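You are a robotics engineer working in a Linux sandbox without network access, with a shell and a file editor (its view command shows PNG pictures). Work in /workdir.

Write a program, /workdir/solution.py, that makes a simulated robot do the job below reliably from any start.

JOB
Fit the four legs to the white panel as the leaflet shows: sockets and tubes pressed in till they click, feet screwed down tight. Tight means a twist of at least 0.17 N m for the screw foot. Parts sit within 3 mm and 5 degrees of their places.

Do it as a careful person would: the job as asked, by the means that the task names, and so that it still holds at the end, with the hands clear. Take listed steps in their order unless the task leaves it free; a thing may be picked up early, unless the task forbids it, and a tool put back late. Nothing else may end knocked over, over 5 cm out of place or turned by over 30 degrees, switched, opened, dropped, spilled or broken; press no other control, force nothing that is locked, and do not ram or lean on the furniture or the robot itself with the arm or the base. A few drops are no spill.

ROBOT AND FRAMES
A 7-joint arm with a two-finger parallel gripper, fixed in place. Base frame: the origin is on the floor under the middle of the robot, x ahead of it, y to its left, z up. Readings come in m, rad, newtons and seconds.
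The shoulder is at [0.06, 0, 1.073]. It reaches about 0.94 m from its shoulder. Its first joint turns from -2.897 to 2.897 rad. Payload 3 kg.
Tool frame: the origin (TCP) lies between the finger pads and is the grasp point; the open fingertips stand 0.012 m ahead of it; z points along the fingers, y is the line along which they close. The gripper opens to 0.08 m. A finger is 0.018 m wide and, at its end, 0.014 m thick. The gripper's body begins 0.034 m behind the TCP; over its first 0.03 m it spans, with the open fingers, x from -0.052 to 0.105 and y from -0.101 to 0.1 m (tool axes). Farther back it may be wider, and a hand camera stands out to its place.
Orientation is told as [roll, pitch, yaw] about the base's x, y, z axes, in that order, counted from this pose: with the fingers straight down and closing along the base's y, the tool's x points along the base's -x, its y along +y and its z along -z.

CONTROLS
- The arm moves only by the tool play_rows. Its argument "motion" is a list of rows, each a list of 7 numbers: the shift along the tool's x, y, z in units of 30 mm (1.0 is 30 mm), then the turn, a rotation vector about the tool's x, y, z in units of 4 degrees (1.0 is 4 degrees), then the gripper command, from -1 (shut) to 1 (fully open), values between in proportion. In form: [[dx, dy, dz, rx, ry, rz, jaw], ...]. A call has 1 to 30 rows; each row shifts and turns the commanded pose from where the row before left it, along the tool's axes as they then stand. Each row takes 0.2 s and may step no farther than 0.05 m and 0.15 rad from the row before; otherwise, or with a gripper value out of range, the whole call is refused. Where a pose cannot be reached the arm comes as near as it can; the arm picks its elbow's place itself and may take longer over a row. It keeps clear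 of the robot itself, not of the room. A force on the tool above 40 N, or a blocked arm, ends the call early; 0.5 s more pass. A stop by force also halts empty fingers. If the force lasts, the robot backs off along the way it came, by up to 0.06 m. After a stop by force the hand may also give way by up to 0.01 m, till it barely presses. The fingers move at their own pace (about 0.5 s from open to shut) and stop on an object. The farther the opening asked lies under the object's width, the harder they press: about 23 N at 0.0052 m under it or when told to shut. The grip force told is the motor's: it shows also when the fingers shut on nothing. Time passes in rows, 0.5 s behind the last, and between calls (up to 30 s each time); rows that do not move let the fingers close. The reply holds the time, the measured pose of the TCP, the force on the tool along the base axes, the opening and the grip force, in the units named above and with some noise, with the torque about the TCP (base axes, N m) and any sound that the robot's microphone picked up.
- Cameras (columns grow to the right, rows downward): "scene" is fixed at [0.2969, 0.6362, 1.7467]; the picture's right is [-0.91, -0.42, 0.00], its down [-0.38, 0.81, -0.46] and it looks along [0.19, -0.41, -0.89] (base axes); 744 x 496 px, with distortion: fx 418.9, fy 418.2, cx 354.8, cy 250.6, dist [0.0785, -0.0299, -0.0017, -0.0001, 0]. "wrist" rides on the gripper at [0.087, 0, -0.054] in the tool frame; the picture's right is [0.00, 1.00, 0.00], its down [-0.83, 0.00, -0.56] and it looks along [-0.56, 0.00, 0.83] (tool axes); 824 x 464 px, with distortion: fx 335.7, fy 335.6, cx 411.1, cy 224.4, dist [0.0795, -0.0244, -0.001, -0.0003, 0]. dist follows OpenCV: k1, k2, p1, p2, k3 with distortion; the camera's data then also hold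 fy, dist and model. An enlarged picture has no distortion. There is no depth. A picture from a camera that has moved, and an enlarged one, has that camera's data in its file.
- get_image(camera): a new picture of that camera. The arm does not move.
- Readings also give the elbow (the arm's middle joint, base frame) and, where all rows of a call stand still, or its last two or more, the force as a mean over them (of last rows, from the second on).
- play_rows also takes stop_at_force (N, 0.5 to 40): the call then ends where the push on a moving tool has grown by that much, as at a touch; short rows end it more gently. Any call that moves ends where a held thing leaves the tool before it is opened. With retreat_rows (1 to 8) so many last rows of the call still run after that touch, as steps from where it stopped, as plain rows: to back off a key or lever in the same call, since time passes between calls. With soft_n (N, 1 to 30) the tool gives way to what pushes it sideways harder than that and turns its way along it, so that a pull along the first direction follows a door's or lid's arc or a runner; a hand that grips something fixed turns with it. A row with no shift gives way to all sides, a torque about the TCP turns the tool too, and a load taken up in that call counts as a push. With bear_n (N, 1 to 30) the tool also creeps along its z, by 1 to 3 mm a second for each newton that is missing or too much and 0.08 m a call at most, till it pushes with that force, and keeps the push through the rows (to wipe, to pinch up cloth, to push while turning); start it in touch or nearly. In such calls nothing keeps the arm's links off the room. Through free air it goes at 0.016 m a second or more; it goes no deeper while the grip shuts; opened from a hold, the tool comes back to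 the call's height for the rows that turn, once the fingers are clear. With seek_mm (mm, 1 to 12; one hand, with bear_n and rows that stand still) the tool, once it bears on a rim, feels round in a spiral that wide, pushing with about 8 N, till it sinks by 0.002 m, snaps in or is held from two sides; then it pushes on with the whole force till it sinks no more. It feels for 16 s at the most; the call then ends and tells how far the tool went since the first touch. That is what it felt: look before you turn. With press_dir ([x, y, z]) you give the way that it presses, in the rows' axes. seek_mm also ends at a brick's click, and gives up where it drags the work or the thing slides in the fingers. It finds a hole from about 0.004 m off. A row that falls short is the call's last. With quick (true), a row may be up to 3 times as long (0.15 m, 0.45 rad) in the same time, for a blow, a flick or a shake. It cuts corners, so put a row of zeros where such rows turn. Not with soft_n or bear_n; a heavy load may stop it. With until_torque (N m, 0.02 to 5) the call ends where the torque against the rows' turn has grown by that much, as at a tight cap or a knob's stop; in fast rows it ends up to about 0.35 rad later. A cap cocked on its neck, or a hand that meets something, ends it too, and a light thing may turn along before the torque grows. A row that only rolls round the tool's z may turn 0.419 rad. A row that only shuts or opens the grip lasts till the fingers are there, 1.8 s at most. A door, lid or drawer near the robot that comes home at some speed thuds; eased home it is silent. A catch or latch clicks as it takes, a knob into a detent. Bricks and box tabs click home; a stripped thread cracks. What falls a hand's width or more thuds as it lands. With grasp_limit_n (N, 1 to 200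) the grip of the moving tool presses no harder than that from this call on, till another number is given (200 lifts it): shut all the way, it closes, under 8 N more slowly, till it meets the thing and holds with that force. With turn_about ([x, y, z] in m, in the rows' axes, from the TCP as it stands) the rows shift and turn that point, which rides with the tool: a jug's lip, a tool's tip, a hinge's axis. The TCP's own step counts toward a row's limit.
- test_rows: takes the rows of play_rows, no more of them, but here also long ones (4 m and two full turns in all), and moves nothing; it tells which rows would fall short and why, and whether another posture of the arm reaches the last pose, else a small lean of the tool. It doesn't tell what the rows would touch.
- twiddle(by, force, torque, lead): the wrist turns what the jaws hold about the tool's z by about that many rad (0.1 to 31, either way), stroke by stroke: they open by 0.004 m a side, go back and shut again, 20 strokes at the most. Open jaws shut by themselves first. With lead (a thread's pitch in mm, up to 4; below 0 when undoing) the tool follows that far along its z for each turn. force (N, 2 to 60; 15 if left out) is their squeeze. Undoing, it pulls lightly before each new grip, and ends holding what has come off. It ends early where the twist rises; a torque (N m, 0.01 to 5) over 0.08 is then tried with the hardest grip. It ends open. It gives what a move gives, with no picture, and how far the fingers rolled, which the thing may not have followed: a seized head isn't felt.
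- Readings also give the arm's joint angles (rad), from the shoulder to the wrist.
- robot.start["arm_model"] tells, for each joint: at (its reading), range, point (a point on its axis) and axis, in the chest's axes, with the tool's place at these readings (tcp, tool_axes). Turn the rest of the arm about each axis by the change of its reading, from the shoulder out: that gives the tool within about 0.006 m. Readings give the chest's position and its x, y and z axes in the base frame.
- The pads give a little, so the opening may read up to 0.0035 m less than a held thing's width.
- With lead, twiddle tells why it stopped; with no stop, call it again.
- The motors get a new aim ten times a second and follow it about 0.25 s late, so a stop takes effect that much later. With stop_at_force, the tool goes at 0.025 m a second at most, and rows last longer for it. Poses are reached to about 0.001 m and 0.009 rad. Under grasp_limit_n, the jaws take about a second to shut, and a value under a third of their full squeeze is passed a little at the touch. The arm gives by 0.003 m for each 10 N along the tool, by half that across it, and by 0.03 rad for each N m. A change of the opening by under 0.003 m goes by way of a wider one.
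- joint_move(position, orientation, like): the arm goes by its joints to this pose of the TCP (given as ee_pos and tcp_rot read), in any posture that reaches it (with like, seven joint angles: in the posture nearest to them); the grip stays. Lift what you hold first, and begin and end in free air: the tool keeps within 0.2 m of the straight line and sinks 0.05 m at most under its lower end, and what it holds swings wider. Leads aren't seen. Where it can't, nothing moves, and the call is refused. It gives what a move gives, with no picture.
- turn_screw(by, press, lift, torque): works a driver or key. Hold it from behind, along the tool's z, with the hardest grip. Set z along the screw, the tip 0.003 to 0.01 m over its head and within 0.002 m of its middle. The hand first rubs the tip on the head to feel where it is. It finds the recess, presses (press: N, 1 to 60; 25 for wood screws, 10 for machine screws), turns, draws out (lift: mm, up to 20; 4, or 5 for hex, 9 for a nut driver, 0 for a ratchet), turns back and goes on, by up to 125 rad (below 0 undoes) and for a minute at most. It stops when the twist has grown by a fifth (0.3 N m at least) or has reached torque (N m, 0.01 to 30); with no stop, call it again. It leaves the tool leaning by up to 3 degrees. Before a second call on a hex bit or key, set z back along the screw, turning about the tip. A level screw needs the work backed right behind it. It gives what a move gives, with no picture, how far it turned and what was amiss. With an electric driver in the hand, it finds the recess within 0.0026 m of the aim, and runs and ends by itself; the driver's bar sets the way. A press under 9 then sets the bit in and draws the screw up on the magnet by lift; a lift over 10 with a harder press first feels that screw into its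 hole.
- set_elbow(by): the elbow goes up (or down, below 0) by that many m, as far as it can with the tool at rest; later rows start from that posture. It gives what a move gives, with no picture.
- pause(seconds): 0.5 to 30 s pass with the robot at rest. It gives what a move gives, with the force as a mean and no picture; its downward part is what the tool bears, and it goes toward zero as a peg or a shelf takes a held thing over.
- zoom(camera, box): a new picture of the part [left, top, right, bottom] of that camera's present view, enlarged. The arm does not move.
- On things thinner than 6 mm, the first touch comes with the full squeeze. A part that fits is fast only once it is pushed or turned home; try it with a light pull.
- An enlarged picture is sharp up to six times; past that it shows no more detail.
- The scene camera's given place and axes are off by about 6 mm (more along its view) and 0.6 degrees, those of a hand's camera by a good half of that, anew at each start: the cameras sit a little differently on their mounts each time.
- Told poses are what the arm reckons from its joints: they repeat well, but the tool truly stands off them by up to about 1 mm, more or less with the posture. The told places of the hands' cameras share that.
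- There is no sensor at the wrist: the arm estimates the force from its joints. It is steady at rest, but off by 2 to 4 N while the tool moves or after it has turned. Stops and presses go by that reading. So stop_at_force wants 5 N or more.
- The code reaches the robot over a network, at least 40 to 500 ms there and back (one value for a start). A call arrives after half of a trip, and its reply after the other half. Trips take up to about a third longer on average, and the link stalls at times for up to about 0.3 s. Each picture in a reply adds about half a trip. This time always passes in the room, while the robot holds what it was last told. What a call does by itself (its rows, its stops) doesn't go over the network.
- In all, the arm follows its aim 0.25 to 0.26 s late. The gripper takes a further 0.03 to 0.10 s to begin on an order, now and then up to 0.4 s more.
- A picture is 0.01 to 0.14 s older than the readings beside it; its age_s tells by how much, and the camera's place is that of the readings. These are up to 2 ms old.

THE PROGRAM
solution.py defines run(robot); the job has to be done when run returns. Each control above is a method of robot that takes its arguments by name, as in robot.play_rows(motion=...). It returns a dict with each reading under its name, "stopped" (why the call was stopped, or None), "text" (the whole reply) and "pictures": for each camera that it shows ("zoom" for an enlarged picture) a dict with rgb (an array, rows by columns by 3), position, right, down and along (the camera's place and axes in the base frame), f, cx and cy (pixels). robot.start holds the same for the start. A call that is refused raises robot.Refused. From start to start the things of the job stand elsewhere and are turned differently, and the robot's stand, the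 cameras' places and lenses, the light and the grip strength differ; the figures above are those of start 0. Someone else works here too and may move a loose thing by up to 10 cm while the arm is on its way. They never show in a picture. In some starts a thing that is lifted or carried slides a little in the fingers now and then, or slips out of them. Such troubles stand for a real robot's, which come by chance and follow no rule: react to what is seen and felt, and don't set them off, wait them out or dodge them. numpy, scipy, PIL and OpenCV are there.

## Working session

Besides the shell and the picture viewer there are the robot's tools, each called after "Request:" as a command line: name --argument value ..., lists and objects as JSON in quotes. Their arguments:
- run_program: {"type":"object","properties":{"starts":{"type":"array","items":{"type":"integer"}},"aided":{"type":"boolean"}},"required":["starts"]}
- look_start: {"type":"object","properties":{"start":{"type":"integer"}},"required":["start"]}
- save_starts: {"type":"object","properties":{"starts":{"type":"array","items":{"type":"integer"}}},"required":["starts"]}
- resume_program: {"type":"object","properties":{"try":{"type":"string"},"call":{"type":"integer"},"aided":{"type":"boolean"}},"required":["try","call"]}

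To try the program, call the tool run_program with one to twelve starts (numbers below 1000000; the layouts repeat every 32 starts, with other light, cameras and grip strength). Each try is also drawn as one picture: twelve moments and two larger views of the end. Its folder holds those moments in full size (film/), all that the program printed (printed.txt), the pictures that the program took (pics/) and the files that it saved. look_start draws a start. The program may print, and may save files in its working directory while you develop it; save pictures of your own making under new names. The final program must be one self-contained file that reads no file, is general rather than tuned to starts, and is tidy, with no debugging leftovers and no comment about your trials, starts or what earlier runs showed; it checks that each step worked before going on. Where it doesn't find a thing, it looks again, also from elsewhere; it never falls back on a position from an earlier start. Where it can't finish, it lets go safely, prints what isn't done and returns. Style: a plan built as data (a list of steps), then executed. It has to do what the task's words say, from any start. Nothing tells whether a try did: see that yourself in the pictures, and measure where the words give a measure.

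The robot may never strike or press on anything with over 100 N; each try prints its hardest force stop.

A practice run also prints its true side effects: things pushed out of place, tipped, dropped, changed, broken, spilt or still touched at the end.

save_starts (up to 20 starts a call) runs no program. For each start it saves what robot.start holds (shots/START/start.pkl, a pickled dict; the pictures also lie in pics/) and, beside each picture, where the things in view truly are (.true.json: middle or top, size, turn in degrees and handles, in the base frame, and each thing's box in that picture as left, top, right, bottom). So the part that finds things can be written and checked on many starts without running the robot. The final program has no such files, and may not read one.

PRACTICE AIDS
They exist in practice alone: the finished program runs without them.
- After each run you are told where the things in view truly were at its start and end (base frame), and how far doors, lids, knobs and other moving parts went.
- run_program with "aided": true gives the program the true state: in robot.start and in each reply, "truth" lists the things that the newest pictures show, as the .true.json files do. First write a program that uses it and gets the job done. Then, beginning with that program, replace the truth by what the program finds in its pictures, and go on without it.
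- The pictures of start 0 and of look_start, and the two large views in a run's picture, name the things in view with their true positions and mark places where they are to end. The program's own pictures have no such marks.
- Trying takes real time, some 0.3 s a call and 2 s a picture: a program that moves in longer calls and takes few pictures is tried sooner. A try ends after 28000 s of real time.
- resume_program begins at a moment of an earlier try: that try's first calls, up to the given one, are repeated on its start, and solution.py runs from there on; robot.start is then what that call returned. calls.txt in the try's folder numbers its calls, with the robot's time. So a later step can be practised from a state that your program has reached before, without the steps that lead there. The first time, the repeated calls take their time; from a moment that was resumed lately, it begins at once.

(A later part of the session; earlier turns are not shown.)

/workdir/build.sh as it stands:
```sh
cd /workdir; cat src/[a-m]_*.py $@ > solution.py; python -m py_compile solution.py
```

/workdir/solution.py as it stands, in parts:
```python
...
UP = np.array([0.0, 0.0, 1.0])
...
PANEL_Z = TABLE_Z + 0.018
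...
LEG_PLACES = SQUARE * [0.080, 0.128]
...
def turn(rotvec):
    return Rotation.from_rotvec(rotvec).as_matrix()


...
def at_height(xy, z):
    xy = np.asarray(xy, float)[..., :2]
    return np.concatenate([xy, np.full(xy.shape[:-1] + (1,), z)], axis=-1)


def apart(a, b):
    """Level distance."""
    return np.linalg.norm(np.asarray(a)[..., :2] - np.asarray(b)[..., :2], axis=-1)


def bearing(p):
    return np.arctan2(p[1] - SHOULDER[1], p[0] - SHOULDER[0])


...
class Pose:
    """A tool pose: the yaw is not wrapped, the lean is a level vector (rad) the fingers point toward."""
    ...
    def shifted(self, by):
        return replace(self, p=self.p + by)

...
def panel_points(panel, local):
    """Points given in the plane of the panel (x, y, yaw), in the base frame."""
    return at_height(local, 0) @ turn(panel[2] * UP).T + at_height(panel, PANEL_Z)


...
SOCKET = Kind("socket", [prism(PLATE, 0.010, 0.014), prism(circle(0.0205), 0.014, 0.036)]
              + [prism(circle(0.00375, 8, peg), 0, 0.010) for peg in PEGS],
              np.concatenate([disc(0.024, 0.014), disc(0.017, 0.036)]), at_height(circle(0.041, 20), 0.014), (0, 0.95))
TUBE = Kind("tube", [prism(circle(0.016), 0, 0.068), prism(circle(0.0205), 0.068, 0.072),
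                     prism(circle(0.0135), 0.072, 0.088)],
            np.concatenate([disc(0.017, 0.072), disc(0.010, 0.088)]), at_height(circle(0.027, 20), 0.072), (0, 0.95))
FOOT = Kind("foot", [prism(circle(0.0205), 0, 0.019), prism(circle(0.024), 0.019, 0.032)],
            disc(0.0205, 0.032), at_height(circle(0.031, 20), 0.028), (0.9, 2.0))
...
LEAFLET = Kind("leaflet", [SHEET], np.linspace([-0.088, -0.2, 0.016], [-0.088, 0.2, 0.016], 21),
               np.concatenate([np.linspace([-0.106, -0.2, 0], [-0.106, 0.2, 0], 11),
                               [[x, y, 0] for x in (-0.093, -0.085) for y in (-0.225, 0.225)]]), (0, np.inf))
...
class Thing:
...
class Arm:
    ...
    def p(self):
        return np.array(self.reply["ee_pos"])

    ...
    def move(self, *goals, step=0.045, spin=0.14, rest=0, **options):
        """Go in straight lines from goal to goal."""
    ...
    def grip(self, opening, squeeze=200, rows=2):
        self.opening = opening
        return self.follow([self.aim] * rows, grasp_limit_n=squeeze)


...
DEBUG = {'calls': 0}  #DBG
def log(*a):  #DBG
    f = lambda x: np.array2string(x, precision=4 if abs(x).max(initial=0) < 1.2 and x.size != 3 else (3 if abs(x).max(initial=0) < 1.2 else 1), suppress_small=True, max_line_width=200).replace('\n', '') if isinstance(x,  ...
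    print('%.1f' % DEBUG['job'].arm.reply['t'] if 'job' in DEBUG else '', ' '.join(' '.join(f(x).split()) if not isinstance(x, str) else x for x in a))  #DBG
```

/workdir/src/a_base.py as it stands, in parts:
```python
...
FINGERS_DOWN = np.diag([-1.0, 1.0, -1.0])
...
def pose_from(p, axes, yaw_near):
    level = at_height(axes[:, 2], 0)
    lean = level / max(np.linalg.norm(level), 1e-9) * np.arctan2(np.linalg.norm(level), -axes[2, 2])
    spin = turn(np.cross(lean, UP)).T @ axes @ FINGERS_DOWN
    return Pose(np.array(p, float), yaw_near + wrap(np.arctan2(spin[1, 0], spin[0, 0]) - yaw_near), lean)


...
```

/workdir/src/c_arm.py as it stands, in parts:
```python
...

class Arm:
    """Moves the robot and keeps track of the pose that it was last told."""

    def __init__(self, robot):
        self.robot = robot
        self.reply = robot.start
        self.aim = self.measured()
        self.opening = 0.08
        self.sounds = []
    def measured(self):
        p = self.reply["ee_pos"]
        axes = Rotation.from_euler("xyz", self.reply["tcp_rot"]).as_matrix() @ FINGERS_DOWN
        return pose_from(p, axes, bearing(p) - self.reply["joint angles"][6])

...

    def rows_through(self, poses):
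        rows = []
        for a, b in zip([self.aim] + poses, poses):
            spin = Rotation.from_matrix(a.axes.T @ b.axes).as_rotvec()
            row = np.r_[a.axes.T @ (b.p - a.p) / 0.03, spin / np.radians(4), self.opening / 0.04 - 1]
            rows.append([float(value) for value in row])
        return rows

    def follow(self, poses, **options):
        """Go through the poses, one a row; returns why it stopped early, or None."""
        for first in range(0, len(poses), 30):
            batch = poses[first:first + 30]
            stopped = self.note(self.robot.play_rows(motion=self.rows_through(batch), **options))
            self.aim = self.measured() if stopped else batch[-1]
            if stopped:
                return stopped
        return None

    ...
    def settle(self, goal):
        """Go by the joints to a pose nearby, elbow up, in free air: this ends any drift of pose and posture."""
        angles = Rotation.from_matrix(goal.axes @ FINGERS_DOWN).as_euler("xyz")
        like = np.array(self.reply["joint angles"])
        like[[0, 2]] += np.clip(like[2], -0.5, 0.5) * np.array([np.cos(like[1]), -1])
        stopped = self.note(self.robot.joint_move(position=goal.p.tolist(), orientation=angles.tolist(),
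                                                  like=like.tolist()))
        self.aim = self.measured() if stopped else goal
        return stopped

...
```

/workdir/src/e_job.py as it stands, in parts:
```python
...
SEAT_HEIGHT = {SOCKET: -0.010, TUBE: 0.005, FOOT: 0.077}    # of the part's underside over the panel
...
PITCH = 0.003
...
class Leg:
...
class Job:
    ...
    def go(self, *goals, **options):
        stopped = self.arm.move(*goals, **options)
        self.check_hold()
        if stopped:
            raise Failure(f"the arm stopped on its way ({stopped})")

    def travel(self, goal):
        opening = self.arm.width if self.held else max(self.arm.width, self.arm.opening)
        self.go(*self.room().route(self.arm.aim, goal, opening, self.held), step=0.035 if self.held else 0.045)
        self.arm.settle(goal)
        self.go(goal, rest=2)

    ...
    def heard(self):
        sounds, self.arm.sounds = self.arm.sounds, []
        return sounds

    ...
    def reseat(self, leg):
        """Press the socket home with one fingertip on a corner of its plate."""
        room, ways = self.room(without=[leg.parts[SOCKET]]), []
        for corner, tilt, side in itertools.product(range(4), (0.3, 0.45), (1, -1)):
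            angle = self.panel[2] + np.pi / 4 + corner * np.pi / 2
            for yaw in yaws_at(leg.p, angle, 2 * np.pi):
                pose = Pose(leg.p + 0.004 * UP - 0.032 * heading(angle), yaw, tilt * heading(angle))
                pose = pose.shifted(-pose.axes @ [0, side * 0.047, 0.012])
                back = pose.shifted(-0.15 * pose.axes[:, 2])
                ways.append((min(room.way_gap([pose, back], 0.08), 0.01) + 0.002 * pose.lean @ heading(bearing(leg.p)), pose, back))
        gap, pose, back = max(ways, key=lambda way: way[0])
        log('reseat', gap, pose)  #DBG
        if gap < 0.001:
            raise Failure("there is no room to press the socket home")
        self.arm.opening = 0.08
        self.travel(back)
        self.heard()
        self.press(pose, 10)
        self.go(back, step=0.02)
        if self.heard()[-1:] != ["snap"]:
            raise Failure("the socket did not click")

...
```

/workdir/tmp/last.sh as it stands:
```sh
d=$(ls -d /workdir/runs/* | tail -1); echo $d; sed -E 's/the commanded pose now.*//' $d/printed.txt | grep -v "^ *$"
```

```bash
cd /workdir; bash tmp/last.sh | cut -c1-220
```

```text
/workdir/runs/028_start1
0.0 == find the panel and the parts
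37.7 calibrated [-0.0004 0.0017 -0.0047 -0.0033 -0.0018 0.0014] [0.596 0.05 0.001] 0.2307
37.7 stock [0.864 0.114 0.74 ] [('foot', 0.44, -0.189, 0.78), ('socket', 0.716, 0.485, 0.75), ('socket', 0.475, 0.362, 0.75), ('socket', 0.497, 0.499, 0.71), ('foot', 0.454, -0.366, 0.71), ('socket', 0.697, 0.349, 0.71),
37.7 == press in socket 2
37.7 pick socket [0.475 0.362 0.74 ] yaw 1.097 lean [0. 0. 0.] cost 0.03032 stretch 0.4727
49.2   seen [0.718 0.361 0. ] -0.4685 0.888
52.5   seen [0.582 0.288 0. ] 0.2511 0.8916
63.9   holes [[ 0.3556 0.4088 0.1836 0.1455] [-0.1301 -0.2924 -0.2408 -0.1098]]
63.9   in hand [ 1. -0.2 28.6] [ 0.214 -0.159 -0.706] [ 0.03 0.724 -0.084] 0.6577
66.7   over [-0.4 -0.1 8.3] yaw 1.573 [-0.004 0.011 0. ]
70.6   in [-0.2 0.8 -9.4] left 0.0006002 ['snap']
73.7 == press in socket 3
73.7 pick socket [0.497 0.499 0.74 ] yaw 1.33 lean [0. 0. 0.] cost 0.03835 stretch 0.5831
81.5   seen [0.875 0.922 0. ] 0.06599 0.9516
84.8   seen [0.467 0.288 0. ] 0.3698 0.8061
97.0   holes [[ 0.0174 -0.0391 -0.0354 -0.0426] [-0.272 -0.3728 -0.2856 -0.157 ]]
97.0   in hand [-0.1 -0.3 28.9] [-0.099 -0.329 -0.522] [ 0.022 0.025 -0.035] 0.9643
99.8   over [-0.6 0.1 7.9] yaw -0.006088 [-0.002 0.003 0. ]
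103.5   in [ 0.5 0.3 -9.8] left 0.0002193 ['snap']
106.4 == press in socket 1
106.4 pick socket [0.697 0.349 0.74 ] yaw -0.1176 lean [ 0. -0. 0.] cost 0.04949 stretch 0.645
111.9   seen [1.8 0.2 0. ] -0.02604 0.9274
115.3   seen [ 0.48 -0.03 0. ] -0.05555 0.9639
128.9   holes [[ 0.5674 0.4971 0.131 0.214 ] [-0.5193 -0.8671 -0.7752 -0.4415]]
128.9   in hand [ 0.7 0.5 27.9] [ 0.645 0.526 -1.128] [-0.014 0.111 -0.034] 0.7727
131.6   over [-0.3 0.2 8.2] yaw 3.143 [0.002 0. 0. ]
135.3   in [-0.6 -0. -8.9] left 0.001131 ['snap']
138.2 == press in socket 4
138.2 pick socket [0.716 0.485 0.74 ] yaw 0.39 lean [0.185 0.076 0. ] cost 0.6993 stretch 0.699
145.8   seen [ 1.3 -0.1 0. ] -0.1052 0.8824
149.1   seen [0.982 0.403 0. ] 0.005684 0.9879
159.8   holes [[-0.186 -0.2921 -0.2685 -0.1564] [ 0.1412 0.0011 0.1128 0.2994]]
159.8   in hand [ 7. -0.4 28.6] [ 0.627 -0.383 -0.816] [-0.066 0.663 -0.364] 0.7043
162.5   over [-0.2 0.2 8.4] yaw 0.2589 [0.201 0.055 0. ]
166.5   in [ 0.5 0.2 -9.7] left 0.0002645 ['snap']
169.3 == press in tube 1
169.3 pick tube [ 0.65 -0.367 0.74 ] yaw -0.5236 lean [ 0. -0. 0.] cost 0.002652 stretch 0.608
176.0   seen [ 0.372 -0.049 0. ] 0 0.7938
179.2   seen [ 0.5 -0.059 0. ] 0 0.8099
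191.7   in hand [-1.4 0.1 86.8] [-1.3 0.1 0.7] [-0.088 -0.392 -0. ] 0.9714
194.4   over [ 0.6 -0. 34.1] yaw -1.178 [-0.002 0.006 0. ]
198.4   in [-0.3 -0.5 10.1] left 0.00511 []
208.9   press -1 [-0.2 0.4 1.3] [-0.16 0.09 -0.46] []
210.2   press 0 [-0.085 0.541 0.4 ] [-0.24 0.35 -0.42] []
211.6   press 1 [0.015 0.641 0.1 ] [-0.47 0.43 1.07] []
212.9   press 2 [-0.185 0.341 -0.9 ] [-1.1 0.6 1.4] ['snap']
214.4 == press in tube 4
214.4 pick tube [ 0.728 -0.341 0.74 ] yaw -0.5236 lean [ 0. -0. 0.] cost 0.004106 stretch 0.663
220.2   seen [ 0.955 -0.731 0. ] 0 0.8969
223.5   seen [ 0.263 -0.014 0. ] 0 0.8028
236.3   in hand [-1.7 0.3 86.7] [-0.893 0.306 0.407] [-0.202 -0.21 -0. ] 0.9533
239.1   over [-0.1 -0. 34.3] yaw -0.7848 [-0.005 0.003 0. ]
243.0   in [-0.1 -0.3 10.6] left 0.005587 []
253.5   press -1 [-0.306 -0.358 1.2 ] [-0.74 -0.43 -0.69] []
254.8   press 0 [-0.206 -0.358 0.2 ] [-0.33 -0.34 -0.16] []
256.2   press 1 [-0.206 -0.258 0. ] [-0.5 -0.2 2.2] []
257.5   press 2 [-0.206 -0.358 -0.9 ] [-0.6 -0.8 2.3] ['snap']
259.1 == press in tube 2
259.1 pick tube [ 0.641 -0.261 0.74 ] yaw -0.5236 lean [ 0. -0. 0.] cost 0.008171 stretch 0.5505
264.7   seen [ 0.78 -0.437 0. ] 0 0.8438
267.9   seen [0.324 0.073 0. ] 0 0.8298
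280.5   in hand [-0.4 0.8 86.8] [-0.193 0.751 0.321] [-0.282 -0.399 0. ] 0.9714
283.0   over [ 0.2 0.3 34.5] yaw 1.964 [ 0.011 -0.005 0. ]
285.9   in [-0.5 0.5 23.1] left 0.01808 []
press in tube 2: the tube did not go in
287.4 == press in tube 2
291.1   in hand [-0.2 0.8 86.8] [ 0.159 0.017 -0.001] [-0.007 -0.134 -0. ] 0.9717
293.6   over [ 0.1 0.7 33.8] yaw 1.964 [ 0.012 -0.007 0. ]
296.4   in [-0.3 0.7 23.3] left 0.01828 []
press in tube 2: the tube did not go in
298.0 == press in tube 2
301.7   in hand [-0.4 0.5 86.6] [-0.174 -0.315 -0.199] [ 0.016 0.098 -0. ] 0.9135
304.4   over [ 0. -0.8 34.5] yaw 1.964 [ 0.011 -0.006 0. ]
308.4   in [-0.3 -0.1 10.8] left 0.005779 []
318.9   press -1 [ 0.25 -0.316 1. ] [-0.79 -0.09 -0.15] []
320.2   press 0 [ 0.35 -0.116 0.4 ] [-1.4 -0.1 -0.1] []
321.5   press 1 [ 0.45 -0.116 0.2 ] [-1.5 -0. 1.7] []
322.8   press 2 [ 0.35 -0.216 -0.8 ] [-1.4 -0.1 2.2] ['snap']
324.4 == press in tube 3
324.4 pick tube [ 0.815 -0.154 0.74 ] yaw 0.5236 lean [0. 0. 0.] cost 0.1792 stretch 0.6835
329.9   seen [1.103 0.043 0. ] 0 0.8316
333.2   seen [0.03 0.197 0. ] 0 0.8652
344.6   in hand [-1.2 -0.8 86.8] [-1.154 -0.82 0.191] [-0.006 -0.213 -0. ] 0.8519
347.4   over [-0.5 -0.4 33.8] yaw 0.786 [-0.007 -0.001 0. ]
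351.3   in [-0.2 0.1 10.4] left 0.005404 []
361.5   press -1 [-0.2 0.6 1.4] [-0.29 0.22 -0.31] []
362.9   press 0 [-0.152 0.453 0.2 ] [-0.28 0.17 -0.14] []
364.2   press 1 [-0.052 0.353 -0.1 ] [-0.7 -0.2 1.6] []
365.6   press 2 [ 0.048 0.753 -0.9 ] [-0.9 0.5 2.4] ['snap']
367.1 == put on foot 1
367.1 pick foot [ 0.454 -0.366 0.74 ] yaw -0.7854 lean [ 0. -0. 0.] cost 0.002925 stretch 0.4603
373.3   seen [ 0.479 -0.532 0. ] 0 0.8654
376.6   seen [ 0.091 -0.014 0. ] 0 0.8367
388.9   in hand [-0.1 0.6 26.7] [-0.119 0.629 -0.363] [-0.005 0.909 -0. ] 0.9286
391.7   over [ 0. -0.3 101.3] yaw -1.178 [ 0.005 -0.012 0. ]
394.2   in [ 0.6 0.3 88.2] left 0.01117 []
397.1 == screw down foot 1
411.7   at [-0.085 0.441 0.1 ]
413.2   g3 [-0.085 0.541 0.1 ] [ 0.13 0.46 -0.06] 0.0488 []
414.5   g12 [-0.085 0.541 0.1 ] [ 0.26 0.57 -0.01] 0.0486 []
421.3   turned 4.2 [ -0.6 0. 111.2] [ 3.7 10.3 -4.7] [-0.16, 0.86, -0.24] 0.0486 ['pop'] None
423.8 reseat 0.004292 Pose(p=array([0.68445056, 0.23563215, 0.77346404]), yaw=np.float64(-0.7848332107705351), lean=array([ 0.21225185, -0.21201216, 0. ]))
437.4   press -1 [-0.7 1. 2.5] [-2.1 0.7 3. ] ['snap']
455.3   at [-0.085 -0.059 -0.095]
456.8   g3 [-0.085 0.041 0.105] [0.24 0.56 0.32] 0.0488 ['pop']
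458.2   g12 [-0.085 0.041 0.105] [0.48 0.26 0.08] 0.0486 ['pop']
465.3   turned 8.4 [ -0.1 0.2 109. ] [ 0. 10.7 -5.8] [-0.35, 0.59, -0.22] 0.0486 ['pop'] None
467.6 reseat 0.004292 Pose(p=array([0.68445056, 0.23563215, 0.77346404]), yaw=np.float64(-0.7848332107705351), lean=array([ 0.21225185, -0.21201216, 0. ]))
481.2   press -1 [-0.4 0.6 2.6] [-0.2 -0.8 3. ] ['snap']
499.1   at [-0.185 0.041 0.511]
500.8   g3 [-0.185 0.341 0.611] [-0.15 0.77 0.16] 0.0488 []
502.1   g12 [-0.185 0.541 0.611] [-0.31 0.83 -0.01] 0.0484 []
509.3   turned 12.6 [ 0. 0.6 107.4] [-1.2 9.9 -5.9] [-0.08, 0.48, -0.17] 0.0484 ['pop'] None
511.5 reseat 0.004292 Pose(p=array([0.68445056, 0.23563215, 0.77346404]), yaw=np.float64(-0.7848332107705351), lean=array([ 0.21225185, -0.21201216, 0. ]))
525.1   press -1 [-0.9 0.7 2.4] [-0.6 -0.2 2.3] []
526.4   press 0 [-0.7 0.7 2.2] [-2.5 -0.1 3.9] []
527.8   press 1 [-0.6 0.8 2.1] [-3.3 0. 6.1] []
529.1   press 2 [-0.5 0.9 1.9] [-3.4 0.1 8.2] []
530.5   press 3 [-0.4 0.8 1.7] [-3.9 0.2 10. ] []
screw down foot 1: the socket did not click
533.9 == screw down foot 1
553.1 stock [0.863 0.114 0.74 ] [('foot', 0.439, -0.189, 0.77), ('foot', 0.53, -0.195, 0.69), ('foot', 0.633, -0.475, 0.67)]
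573.2   at [ 0.115 -0.059 -0.184]
574.8   g3 [ 0.115 -0.059 -0.184] [-0.01 -0.02 0.01] 0.0488 []
576.1   g12 [ 0.115 -0.059 -0.184] [ 0.09 -0.17 0.07] 0.0486 []
579.0   turned 13.52 [ -0.3 0. 106.3] [ 0.7 4. -1.7] [-0.03, 0.09, 0.27] 0.0486 [] stopped in row 8: the torque grew by the amount asked; the commanded pose is now the measured one
581.3 == put on foot 4
581.3 pick foot [ 0.633 -0.475 0.74 ] yaw -0.7854 lean [ 0. -0. 0.] cost 0.007439 stretch 0.6637
589.6   seen [0.939 0.288 0. ] 0 0.8396
592.9   seen [ 0.194 -0.308 0. ] 0 0.8288
606.5   in hand [-0.1 -0.1 26.9] [ 0.456 -0.083 -0.239] [0.04 1.15 0. ] 0.9462
609.2   over [ -0.5 -0.1 100.9] yaw -0.7848 [ 0.013 -0.015 0. ]
611.8   in [-0.1 -0.1 88.4] left 0.01144 []
614.6 == screw down foot 4
628.4   at [-0.006 -0.058 0.2 ]
630.2   g3 [-0.006 -0.058 0.2 ] [0.09 0.01 0.17] 0.0475 []
631.5   g12 [-0.006 -0.058 0.2 ] [-0.07 -0.07 -0.01] 0.0473 []
639.4   turned 4.2 [ 0.1 0.1 110.9] [ 0.3 10.4 -5.3] [-0.54, 0.82, -0.14] 0.0473 ['pop'] None
641.7 reseat 0.004583 Pose(p=array([0.5239384 , 0.11959317, 0.77346404]), yaw=np.float64(0.7859631160243614), lean=array([0.21201216, 0.21225185, 0. ]))
657.7   press -1 [-0.8 -0.5 1.9] [-1.1 -1.1 3.4] ['snap']
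672.3   at [-0.006 0.542 0.105]
674.1   g3 [0.094 0.342 0.105] [ 0.06 -0.26 0.09] 0.0477 []
675.4   g12 [0.094 0.342 0.105] [ 0.11 -0.32 -0.01] 0.0473 []
684.9   turned 8.4 [ 0.5 0.4 109.2] [-1.4 6.1 -3.6] [-0.18, 0.47, -0.09] 0.0473 [] None
695.4   at [-0.006 0.042 -0.989]
697.1   g3 [-0.006 0.042 -0.989] [-0.35 0.22 -0.11] 0.0477 []
698.5   g12 [-0.006 0.042 -0.989] [-0.38 0.31 -0.1 ] 0.0475 []
706.8   turned 12.6 [ 0.6 -0.1 105.6] [0.8 3.4 1.8] [-0.29, 0.57, -0.06] 0.0475 ['pop'] None
709.1 reseat 0.004583 Pose(p=array([0.5239384 , 0.11959317, 0.77346404]), yaw=np.float64(0.7859631160243614), lean=array([0.21201216, 0.21225185, 0. ]))
725.4   press -1 [-0.4 -0.5 1.7] [-1.5 -1.6 3.2] ['snap']
740.2   at [-0.406 0.542 -0.184]
742.5   g3 [-0.306 0.342 -0.184] [-0.1 0.3 -0.02] 0.048 []
743.8   g12 [-0.306 0.342 -0.184] [-0.26 0.65 -0.09] 0.0475 []
750.5   turned 16.8 [ 0.3 -0.2 104.5] [ 3.8 3.9 -4.1] [-0.08, 0.93, -0.17] 0.0475 ['pop'] None
752.8 reseat 0.004583 Pose(p=array([0.5239384 , 0.11959317, 0.77346404]), yaw=np.float64(0.7859631160243614), lean=array([0.21201216, 0.21225185, 0. ]))
768.6   press -1 [-0.4 -0.7 2.3] [-0.7 -1.9 2.5] ['snap']
783.7   at [-0.306 -0.158 0.221]
785.2   g3 [-0.306 -0.058 0.221] [-0.26 0.02 0.04] 0.048 []
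786.5   g12 [-0.306 -0.058 0.221] [-0.34 -0.03 -0.01] 0.0477 []
791.3   turned 18.97 [ -0. 0.5 104.5] [-0.2 4.8 -4.4] [-0.12, -0.01, -0.13] 0.0473 ['pop'] stopped in row 17: the torque grew by the amount asked; the commanded pose is now the measured one
793.5 reseat 0.004583 Pose(p=array([0.5239384 , 0.11959317, 0.77346404]), yaw=np.float64(0.7859631160243614), lean=array([0.21201216, 0.21225185, 0. ]))
807.5   press -1 [-0.6 -0.5 2.2] [-1.1 -0.1 1.8] ['snap']
822.1   at [-0.706 0.142 0. ]
823.9   g3 [-0.706 0.142 0. ] [ 0.16 0.04 -0.09] 0.0475 []
825.2   g12 [-0.706 0.142 0. ] [ 0.08 0.07 -0.24] 0.0473 []
826.3   turned 19.04 [ -0.8 0.2 104.1] [ 1.4 0.6 -0.1] [0.06, 0.13, -0.13] 0.048 [] stopped in row 2: the torque grew by the amount asked; the commanded pose is now the measured one
828.3 == put on foot 2
828.3 pick foot [ 0.439 -0.189 0.74 ] yaw 0.5236 lean [0. 0. 0.] cost 0.07894 stretch 0.3503
836.1   seen [ 0.985 -0.136 0. ] 0 0.9238
839.5   seen [0.103 0.027 0. ] 0 0.774
850.8   in hand [-0. 0.1 26.8] [-0.023 0.144 -0.297] [-0.031 0.633 -0. ] 0.8966
853.4   over [ 0.1 -0.3 101.2] yaw 1.964 [-0.002 0.007 0. ]
856.0   in [ 0. -0.6 88.9] left 0.0119 []
858.8 == screw down foot 2
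867.0   at [-0.15 -0.016 -0.1 ]
868.5   g3 [-0.15 -0.016 -0.1 ] [-0.19 -0.1 -0.02] 0.0488 []
869.9   g12 [-0.25 -0.116 -0.1 ] [-0.29 -0.34 -0.12] 0.0486 []
876.7   turned 4.2 [ -0.5 -0. 110.7] [-1.6 8.2 -0.8] [-0.62, 0.76, -0.18] 0.0486 ['pop'] None
879.0 reseat 0.004401 Pose(p=array([ 0.68458214, -0.13664831, 0.77346404]), yaw=np.float64(0.7859631160243612), lean=array([0.21201216, 0.21225185, 0. ]))
895.2   press -1 [-0.8 -0.3 2.5] [-0.5 0.3 2.7] ['snap']
909.1   at [0.25 0.384 0.405]
910.7   g3 [0.25 0.284 0.505] [-0.02 -0.48 0.12] 0.0488 ['pop']
912.0   g12 [0.15 0.184 0.505] [ 0.01 -0.81 0.31] 0.0484 ['pop']
918.8   turned 8.4 [ -0.1 0.4 109.3] [-0.8 6.3 -6. ] [-0.2, 0.92, -0.34] 0.0484 ['pop'] None
921.0 reseat 0.004401 Pose(p=array([ 0.68458214, -0.13664831, 0.77346404]), yaw=np.float64(0.7859631160243612), lean=array([0.21201216, 0.21225185, 0. ]))
937.3   press -1 [-0.3 -0.4 2.7] [-1.1 0.5 3.3] ['snap']
951.4   at [ 0.45 0.484 -0.289]
953.1   g3 [ 0.35 0.384 -0.289] [-0.08 -0.21 -0.03] 0.0488 ['pop']
954.5   g12 [ 0.35 0.384 -0.289] [-0.03 -0.31 -0.13] 0.0486 ['pop']
961.2   turned 12.6 [ -0.4 0.3 106.7] [ 1.1 8.8 -3.6] [-0.5, 0.86, -0.24] 0.0486 ['pop'] None
963.5 reseat 0.004401 Pose(p=array([ 0.68458214, -0.13664831, 0.77346404]), yaw=np.float64(0.7859631160243612), lean=array([0.21201216, 0.21225185, 0. ]))
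979.8   press -1 [-0.4 -0.5 2.4] [-2.2 -1.1 4.4] ['snap']
993.8   at [-0.15 0.584 -0.084]
995.3   g3 [-0.35 0.184 -0.084] [-0.07 -0.19 -0.29] 0.0488 ['pop']
996.7   g12 [-0.35 0.184 -0.084] [-0.01 -0.26 -0.18] 0.0486 ['pop']
1003.4   turned 16.8 [ -0.6 0.4 104.6] [-0.1 7.5 -3.3] [-0.49, 0.79, -0.23] 0.0486 ['pop'] None
1005.7 reseat 0.004401 Pose(p=array([ 0.68458214, -0.13664831, 0.77346404]), yaw=np.float64(0.7859631160243612), lean=array([0.21201216, 0.21225185, 0. ]))
1022.1   press -1 [-0.4 -0.4 2.6] [-0.7 0.2 2.8] ['snap']
1036.1   at [-0.25 -0.016 0.121]
1037.6   g3 [-0.25 -0.116 0.021] [-0.38 -0.22 -0.02] 0.0486 []
1039.0   g12 [-0.25 -0.116 0.021] [-0.32 -0.22 0.1 ] 0.0486 []
1043.2   turned 18.89 [ -0.4 0.5 105.4] [ 1.5 5.9 -2.4] [-0.25, 0.42, -0.06] 0.0484 ['pop'] stopped in row 16: the torque grew by the amount asked; the commanded pose is now the measured one
1045.5 reseat 0.004401 Pose(p=array([ 0.68458214, -0.13664831, 0.77346404]), yaw=np.float64(0.7859631160243612), lean=array([0.21201216, 0.21225185, 0. ]))
1058.9   press -1 [-0.5 -0.7 2.2] [-0.9 -0.4 2.1] []
1060.2   press 0 [-0.4 -0.8 2.1] [-1.2 -0.1 2.9] []
1061.6   press 1 [-0.3 -0.8 2. ] [-1.9 0.3 4.4] []
1062.9   press 2 [-0.2 -0.9 1.8] [-2.1 0.6 6.3] []
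1064.3   press 3 [ 0. -0.8 1.8] [-3.5 -0.6 8.6] []
1065.6   press 4 [ 0.1 -0.8 1.6] [-4.4 -0.6 10.3] []
screw down foot 2: the socket did not click
1069.1 == screw down foot 2
1087.8 stock [0.864 0.114 0.74 ] [('foot', 0.53, -0.195, 0.74)]
1103.7   at [-0.25 0.484 0.3 ]
1105.8   g3 [-0.25 0.484 0.3 ] [-0.02 -0.2 -0.13] 0.0488 []
1107.1   g12 [-0.25 0.484 0.4 ] [ 0.17 -0.28 -0.09] 0.0486 []
1108.3   turned 18.97 [ -0.3 0.2 104.4] [ 0.7 0.9 -5.8] [-0.18, 0.02, -0.09] 0.0482 [] stopped in row 2: the torque grew by the amount asked; the commanded pose is now the measured one
1110.6 == put on foot 3
1110.6 pick foot [ 0.53 -0.195 0.74 ] yaw 1.309 lean [0. 0. 0.] cost 0.1361 stretch 0.4324
1116.1   seen [ 1.7 -0.5 0. ] 0 0.9048
1119.4   seen [0.011 0.586 0. ] 0 0.7655
1129.3   in hand [-0. -0.2 27.1] [-0.085 -0.213 0.178] [0.039 0.875 0. ] 0.9231
1132.0   over [ 0. -0.4 101. ] yaw 0.786 [0.007 0.011 0. ]
1134.5   in [-0.1 -0.2 88.5] left 0.01152 []
1137.4 == screw down foot 3
1147.1   at [-0.052 0.253 0.1 ]
1149.2   g3 [-0.052 0.253 0.1 ] [-0.01 0.09 -0.21] 0.0477 []
1150.5   g12 [-0.052 0.253 0.1 ] [-0.07 0.13 -0.26] 0.0475 []
1157.2   turned 4.2 [ -0.3 0.8 110.9] [ 2.1 7. -1.7] [-0.36, 0.84, -0.34] 0.0475 ['pop'] None
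1159.5 reseat 0.004524 Pose(p=array([ 0.45778743, -0.0865849 , 0.77346404]), yaw=np.float64(-0.7848332107705351), lean=array([ 0.21225185, -0.21201216, 0. ]))
1173.8   press -1 [-0.5 0.9 1.9] [-2.8 0.7 4.4] ['snap']
1189.9   at [-0.152 0.553 0.105]
1191.7   g3 [-0.152 0.553 0.105] [-0.02 0.03 -0.16] 0.0477 []
1193.0   g12 [-0.152 0.553 0.105] [-0.14 0.09 -0.22] 0.0473 []
1199.8   turned 8.4 [ -0.2 0.4 109.1] [ 2. 11.1 -2. ] [-0.58, 0.81, -0.29] 0.0473 ['pop'] None
1202.1 reseat 0.004524 Pose(p=array([ 0.45778743, -0.0865849 , 0.77346404]), yaw=np.float64(-0.7848332107705351), lean=array([ 0.21225185, -0.21201216, 0. ]))
1216.6   press -1 [-0.7 0.8 1.9] [-3.3 0.9 4.3] ['snap']
1232.8   at [0.048 0.253 0.211]
1234.5   g3 [0.048 0.353 0.211] [-0.02 -0.05 0.04] 0.0475 []
1235.9   g12 [0.048 0.353 0.211] [-0.1 -0.15 0. ] 0.0473 []
1242.7   turned 12.6 [ -0.3 0.8 107. ] [-0.7 11.1 -2.2] [-0.45, 0.7, -0.21] 0.0473 ['pop'] None
1245.1 reseat 0.004524 Pose(p=array([ 0.45778743, -0.0865849 , 0.77346404]), yaw=np.float64(-0.7848332107705351), lean=array([ 0.21225185, -0.21201216, 0. ]))
1259.5   press -1 [-0.6 0.6 2. ] [-2.1 1.1 3.2] ['snap']
1275.7   at [-0.352 0.353 -0.184]
1277.5   g3 [-0.252 0.353 -0.184] [ 0.05 -0.1 0.12] 0.0473 []
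1278.8   g12 [-0.252 0.453 -0.184] [ 0. -0.15 0.2 ] 0.0473 []
1286.3   turned 16.8 [ -0.1 0.3 104.5] [-0.2 10.9 -5.4] [-0.38, 0.68, -0.22] 0.0473 ['pop'] None
1288.6 reseat 0.004524 Pose(p=array([ 0.45778743, -0.0865849 , 0.77346404]), yaw=np.float64(-0.7848332107705351), lean=array([ 0.21225185, -0.21201216, 0. ]))
1303.1   press -1 [-0.7 0.7 2.1] [-3.4 0.6 4.8] ['snap']
1319.4   at [ 0.048 -0.247 0.221]
1321.2   g3 [ 0.148 -0.147 0.321] [ 0.38 0.73 -0.32] 0.0473 []
1322.5   g12 [ 0.148 -0.047 0.321] [ 0.43 0.65 -0.23] 0.0471 []
1326.5   turned 18.89 [ -0.1 0.1 105.5] [ 1.4 8.6 -3.7] [-0.25, 0.07, 0.01] 0.0473 ['pop'] stopped in row 16: the torque grew by the amount asked; the commanded pose is now the measured one
1328.8 reseat 0.004524 Pose(p=array([ 0.45778743, -0.0865849 , 0.77346404]), yaw=np.float64(-0.7848332107705351), lean=array([ 0.21225185, -0.21201216, 0. ]))
1343.8   press -1 [-0.8 1.2 2. ] [-2.5 0.2 2.5] []
1345.1   press 0 [-0.9 0.9 1.8] [-1.6 1.7 4.3] []
1346.5   press 1 [-0.9 0.9 1.8] [-1.5 1.5 4.2] []
1347.8   press 2 [-0.6 0.8 1.5] [-3.9 2.8 8. ] []
1349.2   press 3 [-0.587 0.885 1.036] [-4.5 1.6 10.9] []
screw down foot 3: the socket did not click
1352.8 == screw down foot 3
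1371.9 stock [0.864 0.114 0.74 ] []
1387.1   at [ 0.048 -0.047 0.2 ]
1389.4   g3 [ 0.048 -0.047 0.3 ] [0.06 0.02 0.14] 0.0477 []
1390.8   g12 [ 0.048 -0.147 0.3 ] [-0.01 -0.17 0.15] 0.0475 []
1391.8   turned 18.95 [ 0.1 0.1 104.4] [ 1.9 5.4 -6.4] [0.0, -0.15, -0.19] 0.0484 [] stopped in row 2: the torque grew by the amount asked; the commanded pose is now the measured one
1393.9 == take the hand away
```

```bash
cd /workdir; grep -E " 397.1 s| 614.6 s" runs/028_start1/calls.txt; ls -l --time-style=full-iso runs/028_start1/solution.py runs/028_start1/film.png solution.py| cut -c30-; cat > src/x_screw.py <<'EOF'
def setup(robot, xy=(0.67639, 0.17726)):
    job = Job(robot); DEBUG['job'] = job
    job.panel = np.array([0.596, 0.05, 0.0005]); job.leaflet = Thing(LEAFLET, np.array([0.863, 0.114, 0.74]), turn(0.035 * UP))
    job.legs = [Leg(p) for p in panel_points(job.panel, LEG_PLACES)]
    leg = job.legs[0]; leg.p = at_height(xy, PANEL_Z)
    for l in job.legs:
        for k in (SOCKET, TUBE) + ((FOOT,) if l is leg else ()): l.parts[k] = Thing(k, l.p + SEAT_HEIGHT[k] * UP)
    return job, job.arm, leg
def truth(job, leg):
    r = job.robot.zoom(camera='wrist', box=[300, 150, 520, 400])
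    return [(t['name'][-4:], t['yaw'], t['foot_top_z'][1]) for t in r['truth'] if apart(t['centre'], leg.p) < 0.03]
def on_head(leg, yaw, turned, extra=0):
    return Pose(leg.p + (0.104 + extra + max(0.0, PITCH * (3 - turned / (2 * np.pi)))) * UP, yaw)
EOF
cat > tmp/e.py <<'EOF'
def run(robot):
    job, arm, leg = setup(robot)
    first = bearing(leg.p) + 2.2
    for sq in (1, 1, 1.5, 1.5, 2, 2):
        start = on_head(leg, first, leg.turned)
        arm.opening = 0.056
        if arm.aim.p[2] > start.p[2] + 0.02: job.travel(start.shifted(0.035 * UP))
        job.go(start, step=0.005, rest=2)
        log('sq', sq, 'at', (arm.p - start.p) * 1000, arm.sounds, truth(job, leg)[-3:])
        arm.grip(0, squeeze=sq, rows=5)
        log('  g', (arm.p - start.p) * 1000, arm.width, arm.reply['grip_force'], arm.sounds)
        for k in range(3):
            y = arm.aim.yaw
            stopped = arm.move(on_head(leg, y - 1, leg.turned + 1)); leg.turned += y - arm.aim.yaw
            log('  t', leg.turned, (arm.p - leg.p) * 1000, arm.width, arm.sounds, (stopped or '')[:60])
        arm.grip(0.056); log(truth(job, leg))
        if "pop" in job.heard():
            job.go(arm.aim.shifted(0.04 * UP))
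            try: job.reseat(leg)
            except Failure as e: print(e)
    print(' ' * 3000)
EOF
sed -i "s/log('reseat', gap, pose)/log('reseat', gap)/" src/e_job.py; bash build.sh src/x_screw.py tmp/e.py
```

```text
230 397.1 s play_rows
331 614.6 s play_rows
664 1970-01-01 00:00:00.000000000 +0000 runs/028_start1/film.png
701 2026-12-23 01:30:01.769756002 +0000 runs/028_start1/solution.py
701 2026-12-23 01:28:35.581291252 +0000 solution.py
```

Request:
resume_program --try "028_start1" --call 230 --aided true

```text
start 1: the program ran to its end; ended at 535 s after 67 calls; force stops 0; side effects: none; picture: runs/029_start1/film.png
truly, at the start (base frame, m): leg socket middle [0.498, 0.498, 0.758], turned -14.0 degrees; leg tube middle [0.65, -0.367, 0.784], turned 4.0 degrees; screw foot middle [0.633, -0.475, 0.756], turned 21.0 degrees; leg socket middle [0.716, 0.484, 0.758], turned 97.0 degrees; leg tube middle [0.728, -0.341, 0.784], turned -26.0 degrees; screw foot middle [0.531, -0.194, 0.756], turned 174.0 degrees; leg socket middle [0.697, 0.349, 0.758], turned 83.0 degrees; leg tube middle [0.815, -0.154, 0.784], turned -96.0 degrees; screw foot middle [0.454, -0.366, 0.756], turned -66.0 degrees; leg socket middle [0.475, 0.362, 0.758], turned 152.0 degrees; leg tube middle [0.641, -0.26, 0.784], turned -145.0 degrees; screw foot middle [0.44, -0.189, 0.756], turned -14.0 degrees
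truly, at the end (base frame, m): leg socket middle [0.515, -0.078, 0.766], turned -90.0 degrees; leg tube middle [0.675, 0.178, 0.808], turned -35.0 degrees; screw foot middle [0.633, -0.475, 0.756], turned 21.0 degrees; leg socket middle [0.515, 0.178, 0.766], turned 89.0 degrees; leg tube middle [0.515, 0.178, 0.807], turned -41.0 degrees; screw foot middle [0.531, -0.194, 0.756], turned 174.0 degrees; leg socket middle [0.675, 0.178, 0.767], turned -91.0 degrees; leg tube middle [0.515, -0.078, 0.807], turned -82.0 degrees; screw foot middle [0.675, 0.178, 0.853], turned -2.0 degrees; leg socket middle [0.675, -0.078, 0.766], turned 180.0 degrees; leg tube middle [0.675, -0.078, 0.807], turned -3.0 degrees; screw foot middle [0.44, -0.189, 0.756], turned -14.0 degrees; bottom panel middle [0.595, 0.05, 0.749], turned -90.0 degrees; leaflet middle [0.861, 0.115, 0.873], turned -88.0 degrees
```

```bash
cd /workdir; bash tmp/last.sh | cut -c1-220
```

```text
/workdir/runs/029_start1
408.8 sq 1 at [-0.09 0.34 0.3 ] [] [('tube', -34.0, 0.851), ('cket', -90.0, 0.784), ('foot', -89.0, 0.876)]
411.4   g [-0.09 0.34 0.4 ] 0.0482 2.6 []
413.8   t 1 [ -0.3 0.1 112.9] 0.048 ['pop'] 
416.1   t 2 [ 0. -0.2 111.6] 0.0477 ['pop'] 
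418.4   t 3 [ -0.4 0.3 111.1] 0.048 ['pop'] 
419.8 [('tube', -35.0, 0.852), ('cket', -91.0, 0.785), ('foot', 109.0, 0.876)]
421.0 reseat 0.004299
434.8   press -1 [-0.7 1.1 2.3] [-2.4 0.3 3. ] []
436.1   press 0 [-0.6 1.2 2.2] [-2.9 0.2 4.6] []
437.4   press 1 [-0.7 1.1 2.1] [-2.1 1.6 5.6] []
438.7   press 2 [-0.4 1.1 1.8] [-6. 0.3 8.2] []
440.1   press 3 [-0.3 1.1 1.8] [-5.7 1.2 10. ] []
the socket did not click
454.8 sq 1 at [ 0.01 -0.16 0.432] [] [('tube', -34.0, 0.852), ('cket', -90.0, 0.785), ('foot', 110.0, 0.876)]
457.6   g [ 0.11 -0.16 0.532] 0.0488 2.4 []
460.0   t 4 [ 0. -0.6 111.1] 0.0488 [] 
462.4   t 5 [ 0. -0.1 110.5] 0.0488 [] 
464.7   t 6 [ -0.4 0.4 109.7] 0.0488 [] 
466.0 [('tube', -35.0, 0.852), ('cket', -91.0, 0.785), ('foot', -60.0, 0.875)]
471.9 sq 1.5 at [-0.39 -0.26 -0.435] [] [('tube', -35.0, 0.852), ('cket', -91.0, 0.785), ('foot', -60.0, 0.875)]
474.6   g [-0.39 -0.26 -0.435] 0.0484 2.6 []
477.4   t 7 [ 0.1 -0.4 108.7] 0.0477 [] 
479.7   t 8 [ -0.3 0.1 107.8] 0.0477 [] 
482.1   t 9 [ -0.4 0.4 107.5] 0.0477 [] 
483.6 [('tube', -35.0, 0.852), ('cket', -91.0, 0.785), ('foot', 138.0, 0.873)]
489.5 sq 1.5 at [-0.3 0.1 -1.6] [] [('tube', -35.0, 0.852), ('cket', -91.0, 0.785), ('foot', 138.0, 0.873)]
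492.1   g [-0.3 0.2 -1.7] 0.0488 2.5 []
494.5   t 10 [ -0.2 -0.7 106.4] 0.0488 [] 
496.8   t 11 [ 0. 0.3 105.6] 0.0488 [] 
499.2   t 12 [ -0.4 0.1 105.2] 0.0488 [] 
500.7 [('tube', -35.0, 0.852), ('cket', -91.0, 0.785), ('foot', -32.0, 0.872)]
506.6 sq 2 at [ 0.2 -0.6 -2.6] [] [('tube', -35.0, 0.852), ('cket', -91.0, 0.785), ('foot', -32.0, 0.872)]
509.4   g [ 0.1 -0.6 -2.6] 0.0486 2.3 []
511.8   t 13 [ -0.2 -0.1 103.8] 0.0484 [] 
514.1   t 14 [ -0.3 -0.2 102.8] 0.0477 [] 
516.4   t 15 [ -0.2 0.1 102.4] 0.0477 [] 
518.0 [('tube', -35.0, 0.852), ('cket', -91.0, 0.785), ('foot', 168.0, 0.871)]
523.9 sq 2 at [ 0.2 0.2 -4. ] [] [('tube', -35.0, 0.852), ('cket', -91.0, 0.785), ('foot', 168.0, 0.871)]
526.5   g [ 0.2 0.2 -3.9] 0.0488 2 []
528.9   t 16 [ -0.2 -0.2 101.4] 0.0488 [] 
531.2   t 17 [ -0.1 -0.1 100.8] 0.0488 [] 
533.6   t 18 [ 0. -0.2 99.8] 0.0488 [] 
534.9 [('tube', -35.0, 0.852), ('cket', -91.0, 0.785), ('foot', -2.0, 0.869)]
```

```bash
cd /workdir; cat > tmp/e.py <<'EOF'
def run(robot):
    job, arm, leg = setup(robot)
    first = bearing(leg.p) + 3.2
    top = 0.876
    arm.opening = 0.022
    pose = lambda yaw, z: Pose(at_height(leg.p, z + 0.013), yaw)
    job.travel(pose(first, top + 0.03))
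    for k in range(7):
        job.go(pose(first, top + 0.004), step=0.005)
        job.go(pose(first - 0.3, top + 0.001), pose(first - 0.6, top + 0.0003), spin=0.1)
        new = max(top - 0.0016, 0.867)
        job.go(pose(first - 4.8, new), rest=0); job.go(arm.aim, rest=2)
        f, p = arm.force, arm.p
        job.go(arm.aim.shifted(0.004 * UP), rest=2)
        log('stroke', new, (p - leg.p) * 1000, 'tip %.4f' % (p[2] - 0.013), f - arm.force, arm.sounds, truth(job, leg))
        top = new
    print(' ' * 3000)
EOF
bash build.sh src/x_screw.py tmp/e.py
```

```text
(no output)
```

Request:
resume_program --try "028_start1" --call 230 --aided true

```text
start 1: the program ran to its end; ended at 542 s after 52 calls; force stops 0; side effects: none; picture: runs/030_start1/film.png
truly, at the start (base frame, m): leg socket middle [0.498, 0.498, 0.758], turned -14.0 degrees; leg tube middle [0.65, -0.367, 0.784], turned 4.0 degrees; screw foot middle [0.633, -0.475, 0.756], turned 21.0 degrees; leg socket middle [0.716, 0.484, 0.758], turned 97.0 degrees; leg tube middle [0.728, -0.341, 0.784], turned -26.0 degrees; screw foot middle [0.531, -0.194, 0.756], turned 174.0 degrees; leg socket middle [0.697, 0.349, 0.758], turned 83.0 degrees; leg tube middle [0.815, -0.154, 0.784], turned -96.0 degrees; screw foot middle [0.454, -0.366, 0.756], turned -66.0 degrees; leg socket middle [0.475, 0.362, 0.758], turned 152.0 degrees; leg tube middle [0.641, -0.26, 0.784], turned -145.0 degrees; screw foot middle [0.44, -0.189, 0.756], turned -14.0 degrees
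truly, at the end (base frame, m): leg socket middle [0.515, -0.078, 0.766], turned -90.0 degrees; leg tube middle [0.675, 0.178, 0.807], turned -35.0 degrees; screw foot middle [0.633, -0.475, 0.756], turned 21.0 degrees; leg socket middle [0.515, 0.178, 0.766], turned 89.0 degrees; leg tube middle [0.515, 0.178, 0.807], turned -41.0 degrees; screw foot middle [0.531, -0.194, 0.756], turned 174.0 degrees; leg socket middle [0.675, 0.178, 0.766], turned -91.0 degrees; leg tube middle [0.515, -0.078, 0.807], turned -82.0 degrees; screw foot middle [0.675, 0.178, 0.851], turned -87.0 degrees; leg socket middle [0.675, -0.078, 0.766], turned 180.0 degrees; leg tube middle [0.675, -0.078, 0.807], turned -3.0 degrees; screw foot middle [0.44, -0.189, 0.756], turned -14.0 degrees; leaflet middle [0.861, 0.115, 0.873], turned -88.0 degrees; bottom panel middle [0.595, 0.05, 0.749], turned -90.0 degrees
```

```bash
cd /workdir; bash tmp/last.sh | cut -c1-220
```

```text
/workdir/runs/030_start1
421.3 stroke 0.8744 [ -0.1 -0.1 130.6] tip 0.8756 [-0.4 -0.3 5.3] [] [('tube', -34.0, 0.851), ('cket', -90.0, 0.784), ('foot', -153.0, 0.876)]
441.3 stroke 0.8728 [ 0.2 -0.5 128.8] tip 0.8738 [-2. -1.1 7.8] ['pop'] [('tube', -34.0, 0.851), ('cket', -91.0, 0.784), ('foot', -11.0, 0.874)]
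461.4 stroke 0.8712 [ -0.1 -0.6 126.5] tip 0.8715 [-2.5 -0.5 7.1] ['pop'] [('tube', -35.0, 0.851), ('cket', -91.0, 0.784), ('foot', 105.0, 0.872)]
481.6 stroke 0.8696 [ -0.2 -0.4 124.5] tip 0.8695 [-2.7 -0.3 7.9] ['pop'] [('tube', -35.0, 0.851), ('cket', -91.0, 0.784), ('foot', -147.0, 0.87)]
501.6 stroke 0.868 [ 0.3 -0.5 122.5] tip 0.8675 [-2.4 -1.7 7.6] ['pop'] [('tube', -34.0, 0.851), ('cket', -91.0, 0.784), ('foot', -38.0, 0.868)]
521.5 stroke 0.867 [ 0.2 0.1 122. ] tip 0.8670 [-1.4 -0.4 8.5] ['pop'] [('tube', -35.0, 0.851), ('cket', -91.0, 0.784), ('foot', -83.0, 0.867)]
541.5 stroke 0.867 [ 0.2 -0.1 122. ] tip 0.8670 [-0.1 -0.1 8.1] ['pop'] [('tube', -35.0, 0.851), ('cket', -91.0, 0.784), ('foot', -87.0, 0.867)]
```

```bash
cd /workdir; python - <<'EOF'
s=open('src/c_arm.py').read()
a=s.index("    def rows_through"); b=s.index("    def follow")
s=s[:a]+'''    def rows_through(self, poses):
        rows, told = [], [as_told(pose) for pose in [self.aim] + poses]
        for (a, before), (b, after) in zip(told, told[1:]):
            axes = axes_of(before)
            spin = Rotation.from_matrix(axes.T @ axes_of(after)).as_rotvec()
            rows.append(np.r_[(b - a) @ axes / 0.03, spin / np.radians(4), self.opening / 0.04 - 1].tolist())
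        return rows

'''+s[b:]
s=s.replace('''class Arm:''','''def as_told(pose):
    """Position and angles in the robot's own steps, so that no rounding adds up from row to row."""
    angles = Rotation.from_matrix(pose.axes @ FINGERS_DOWN).as_euler("xyz", degrees=True)
    return pose.p.round(4), np.radians(angles.round(1))


def axes_of(angles):
    return Rotation.from_euler("xyz", angles).as_matrix() @ FINGERS_DOWN


class Arm:''')
s=s.replace('''        axes = Rotation.from_euler("xyz", self.reply["tcp_rot"]).as_matrix() @ FINGERS_DOWN
        return pose_from(p, axes, bearing''','''        return pose_from(p, axes_of(self.reply["tcp_rot"]), bearing''')
s=s.replace('''        angles = Rotation.from_matrix(goal.axes @ FINGERS_DOWN).as_euler("xyz")
        like''','''        p, angles = as_told(goal)
        like''').replace('''position=goal.p.tolist(), orientation=angles.tolist(),
                                                  like=like.tolist()))''','''position=p.tolist(), orientation=angles.tolist(), like=like.tolist()))''')
open('src/c_arm.py','w').write(s)
EOF
cat > tmp/e.py <<'EOF'
def run(robot):
    job, arm, leg = setup(robot)
    first = bearing(leg.p) + 3.2
    top = 0.876
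    arm.opening = 0.022
    pose = lambda yaw, z: Pose(at_height(leg.p, z + 0.013), yaw)
    job.travel(pose(first, top + 0.03))
    for k in range(7):
        job.go(pose(first, top + 0.004), step=0.005); t0 = arm.reply['t']; e = (arm.p - arm.aim.p) * 1000
        new = max(top - 0.0016, 0.8665)
        job.go(pose(first - 0.3, top + 0.001), pose(first - 0.6, top + 0.0003), pose(first - 4.8, new), rest=2)
        f, p = arm.force, arm.p; t1 = arm.reply['t']
        job.go(arm.aim.shifted(0.004 * UP), rest=2)
        log('stroke', t1 - t0, e, new, (p - leg.p) * 1000, 'tip %.4f' % (p[2] - 0.013), f - arm.force, arm.sounds, truth(job, leg))
        top = new
    print(' ' * 3000)
EOF
bash build.sh src/x_screw.py tmp/e.py
```

```text
(no output)
```

Request:
resume_program --try "028_start1" --call 230 --aided true

```text
start 1: the program ran to its end; ended at 536 s after 45 calls; force stops 0; side effects: none; picture: runs/031_start1/film.png
truly, at the start (base frame, m): leg socket middle [0.498, 0.498, 0.758], turned -14.0 degrees; leg tube middle [0.65, -0.367, 0.784], turned 4.0 degrees; screw foot middle [0.633, -0.475, 0.756], turned 21.0 degrees; leg socket middle [0.716, 0.484, 0.758], turned 97.0 degrees; leg tube middle [0.728, -0.341, 0.784], turned -26.0 degrees; screw foot middle [0.531, -0.194, 0.756], turned 174.0 degrees; leg socket middle [0.697, 0.349, 0.758], turned 83.0 degrees; leg tube middle [0.815, -0.154, 0.784], turned -96.0 degrees; screw foot middle [0.454, -0.366, 0.756], turned -66.0 degrees; leg socket middle [0.475, 0.362, 0.758], turned 152.0 degrees; leg tube middle [0.641, -0.26, 0.784], turned -145.0 degrees; screw foot middle [0.44, -0.189, 0.756], turned -14.0 degrees
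truly, at the end (base frame, m): leg socket middle [0.515, -0.078, 0.766], turned -90.0 degrees; leg tube middle [0.675, 0.178, 0.807], turned -35.0 degrees; screw foot middle [0.633, -0.475, 0.756], turned 21.0 degrees; leg socket middle [0.515, 0.178, 0.766], turned 90.0 degrees; leg tube middle [0.515, 0.178, 0.807], turned -41.0 degrees; screw foot middle [0.531, -0.194, 0.756], turned 174.0 degrees; leg socket middle [0.675, 0.178, 0.766], turned -91.0 degrees; leg tube middle [0.515, -0.078, 0.807], turned -82.0 degrees; screw foot middle [0.675, 0.178, 0.852], turned -51.0 degrees; leg socket middle [0.675, -0.078, 0.766], turned 180.0 degrees; leg tube middle [0.675, -0.078, 0.807], turned -3.0 degrees; screw foot middle [0.44, -0.189, 0.756], turned -14.0 degrees; leaflet middle [0.861, 0.115, 0.873], turned -88.0 degrees; bottom panel middle [0.595, 0.05, 0.749], turned -90.0 degrees
```

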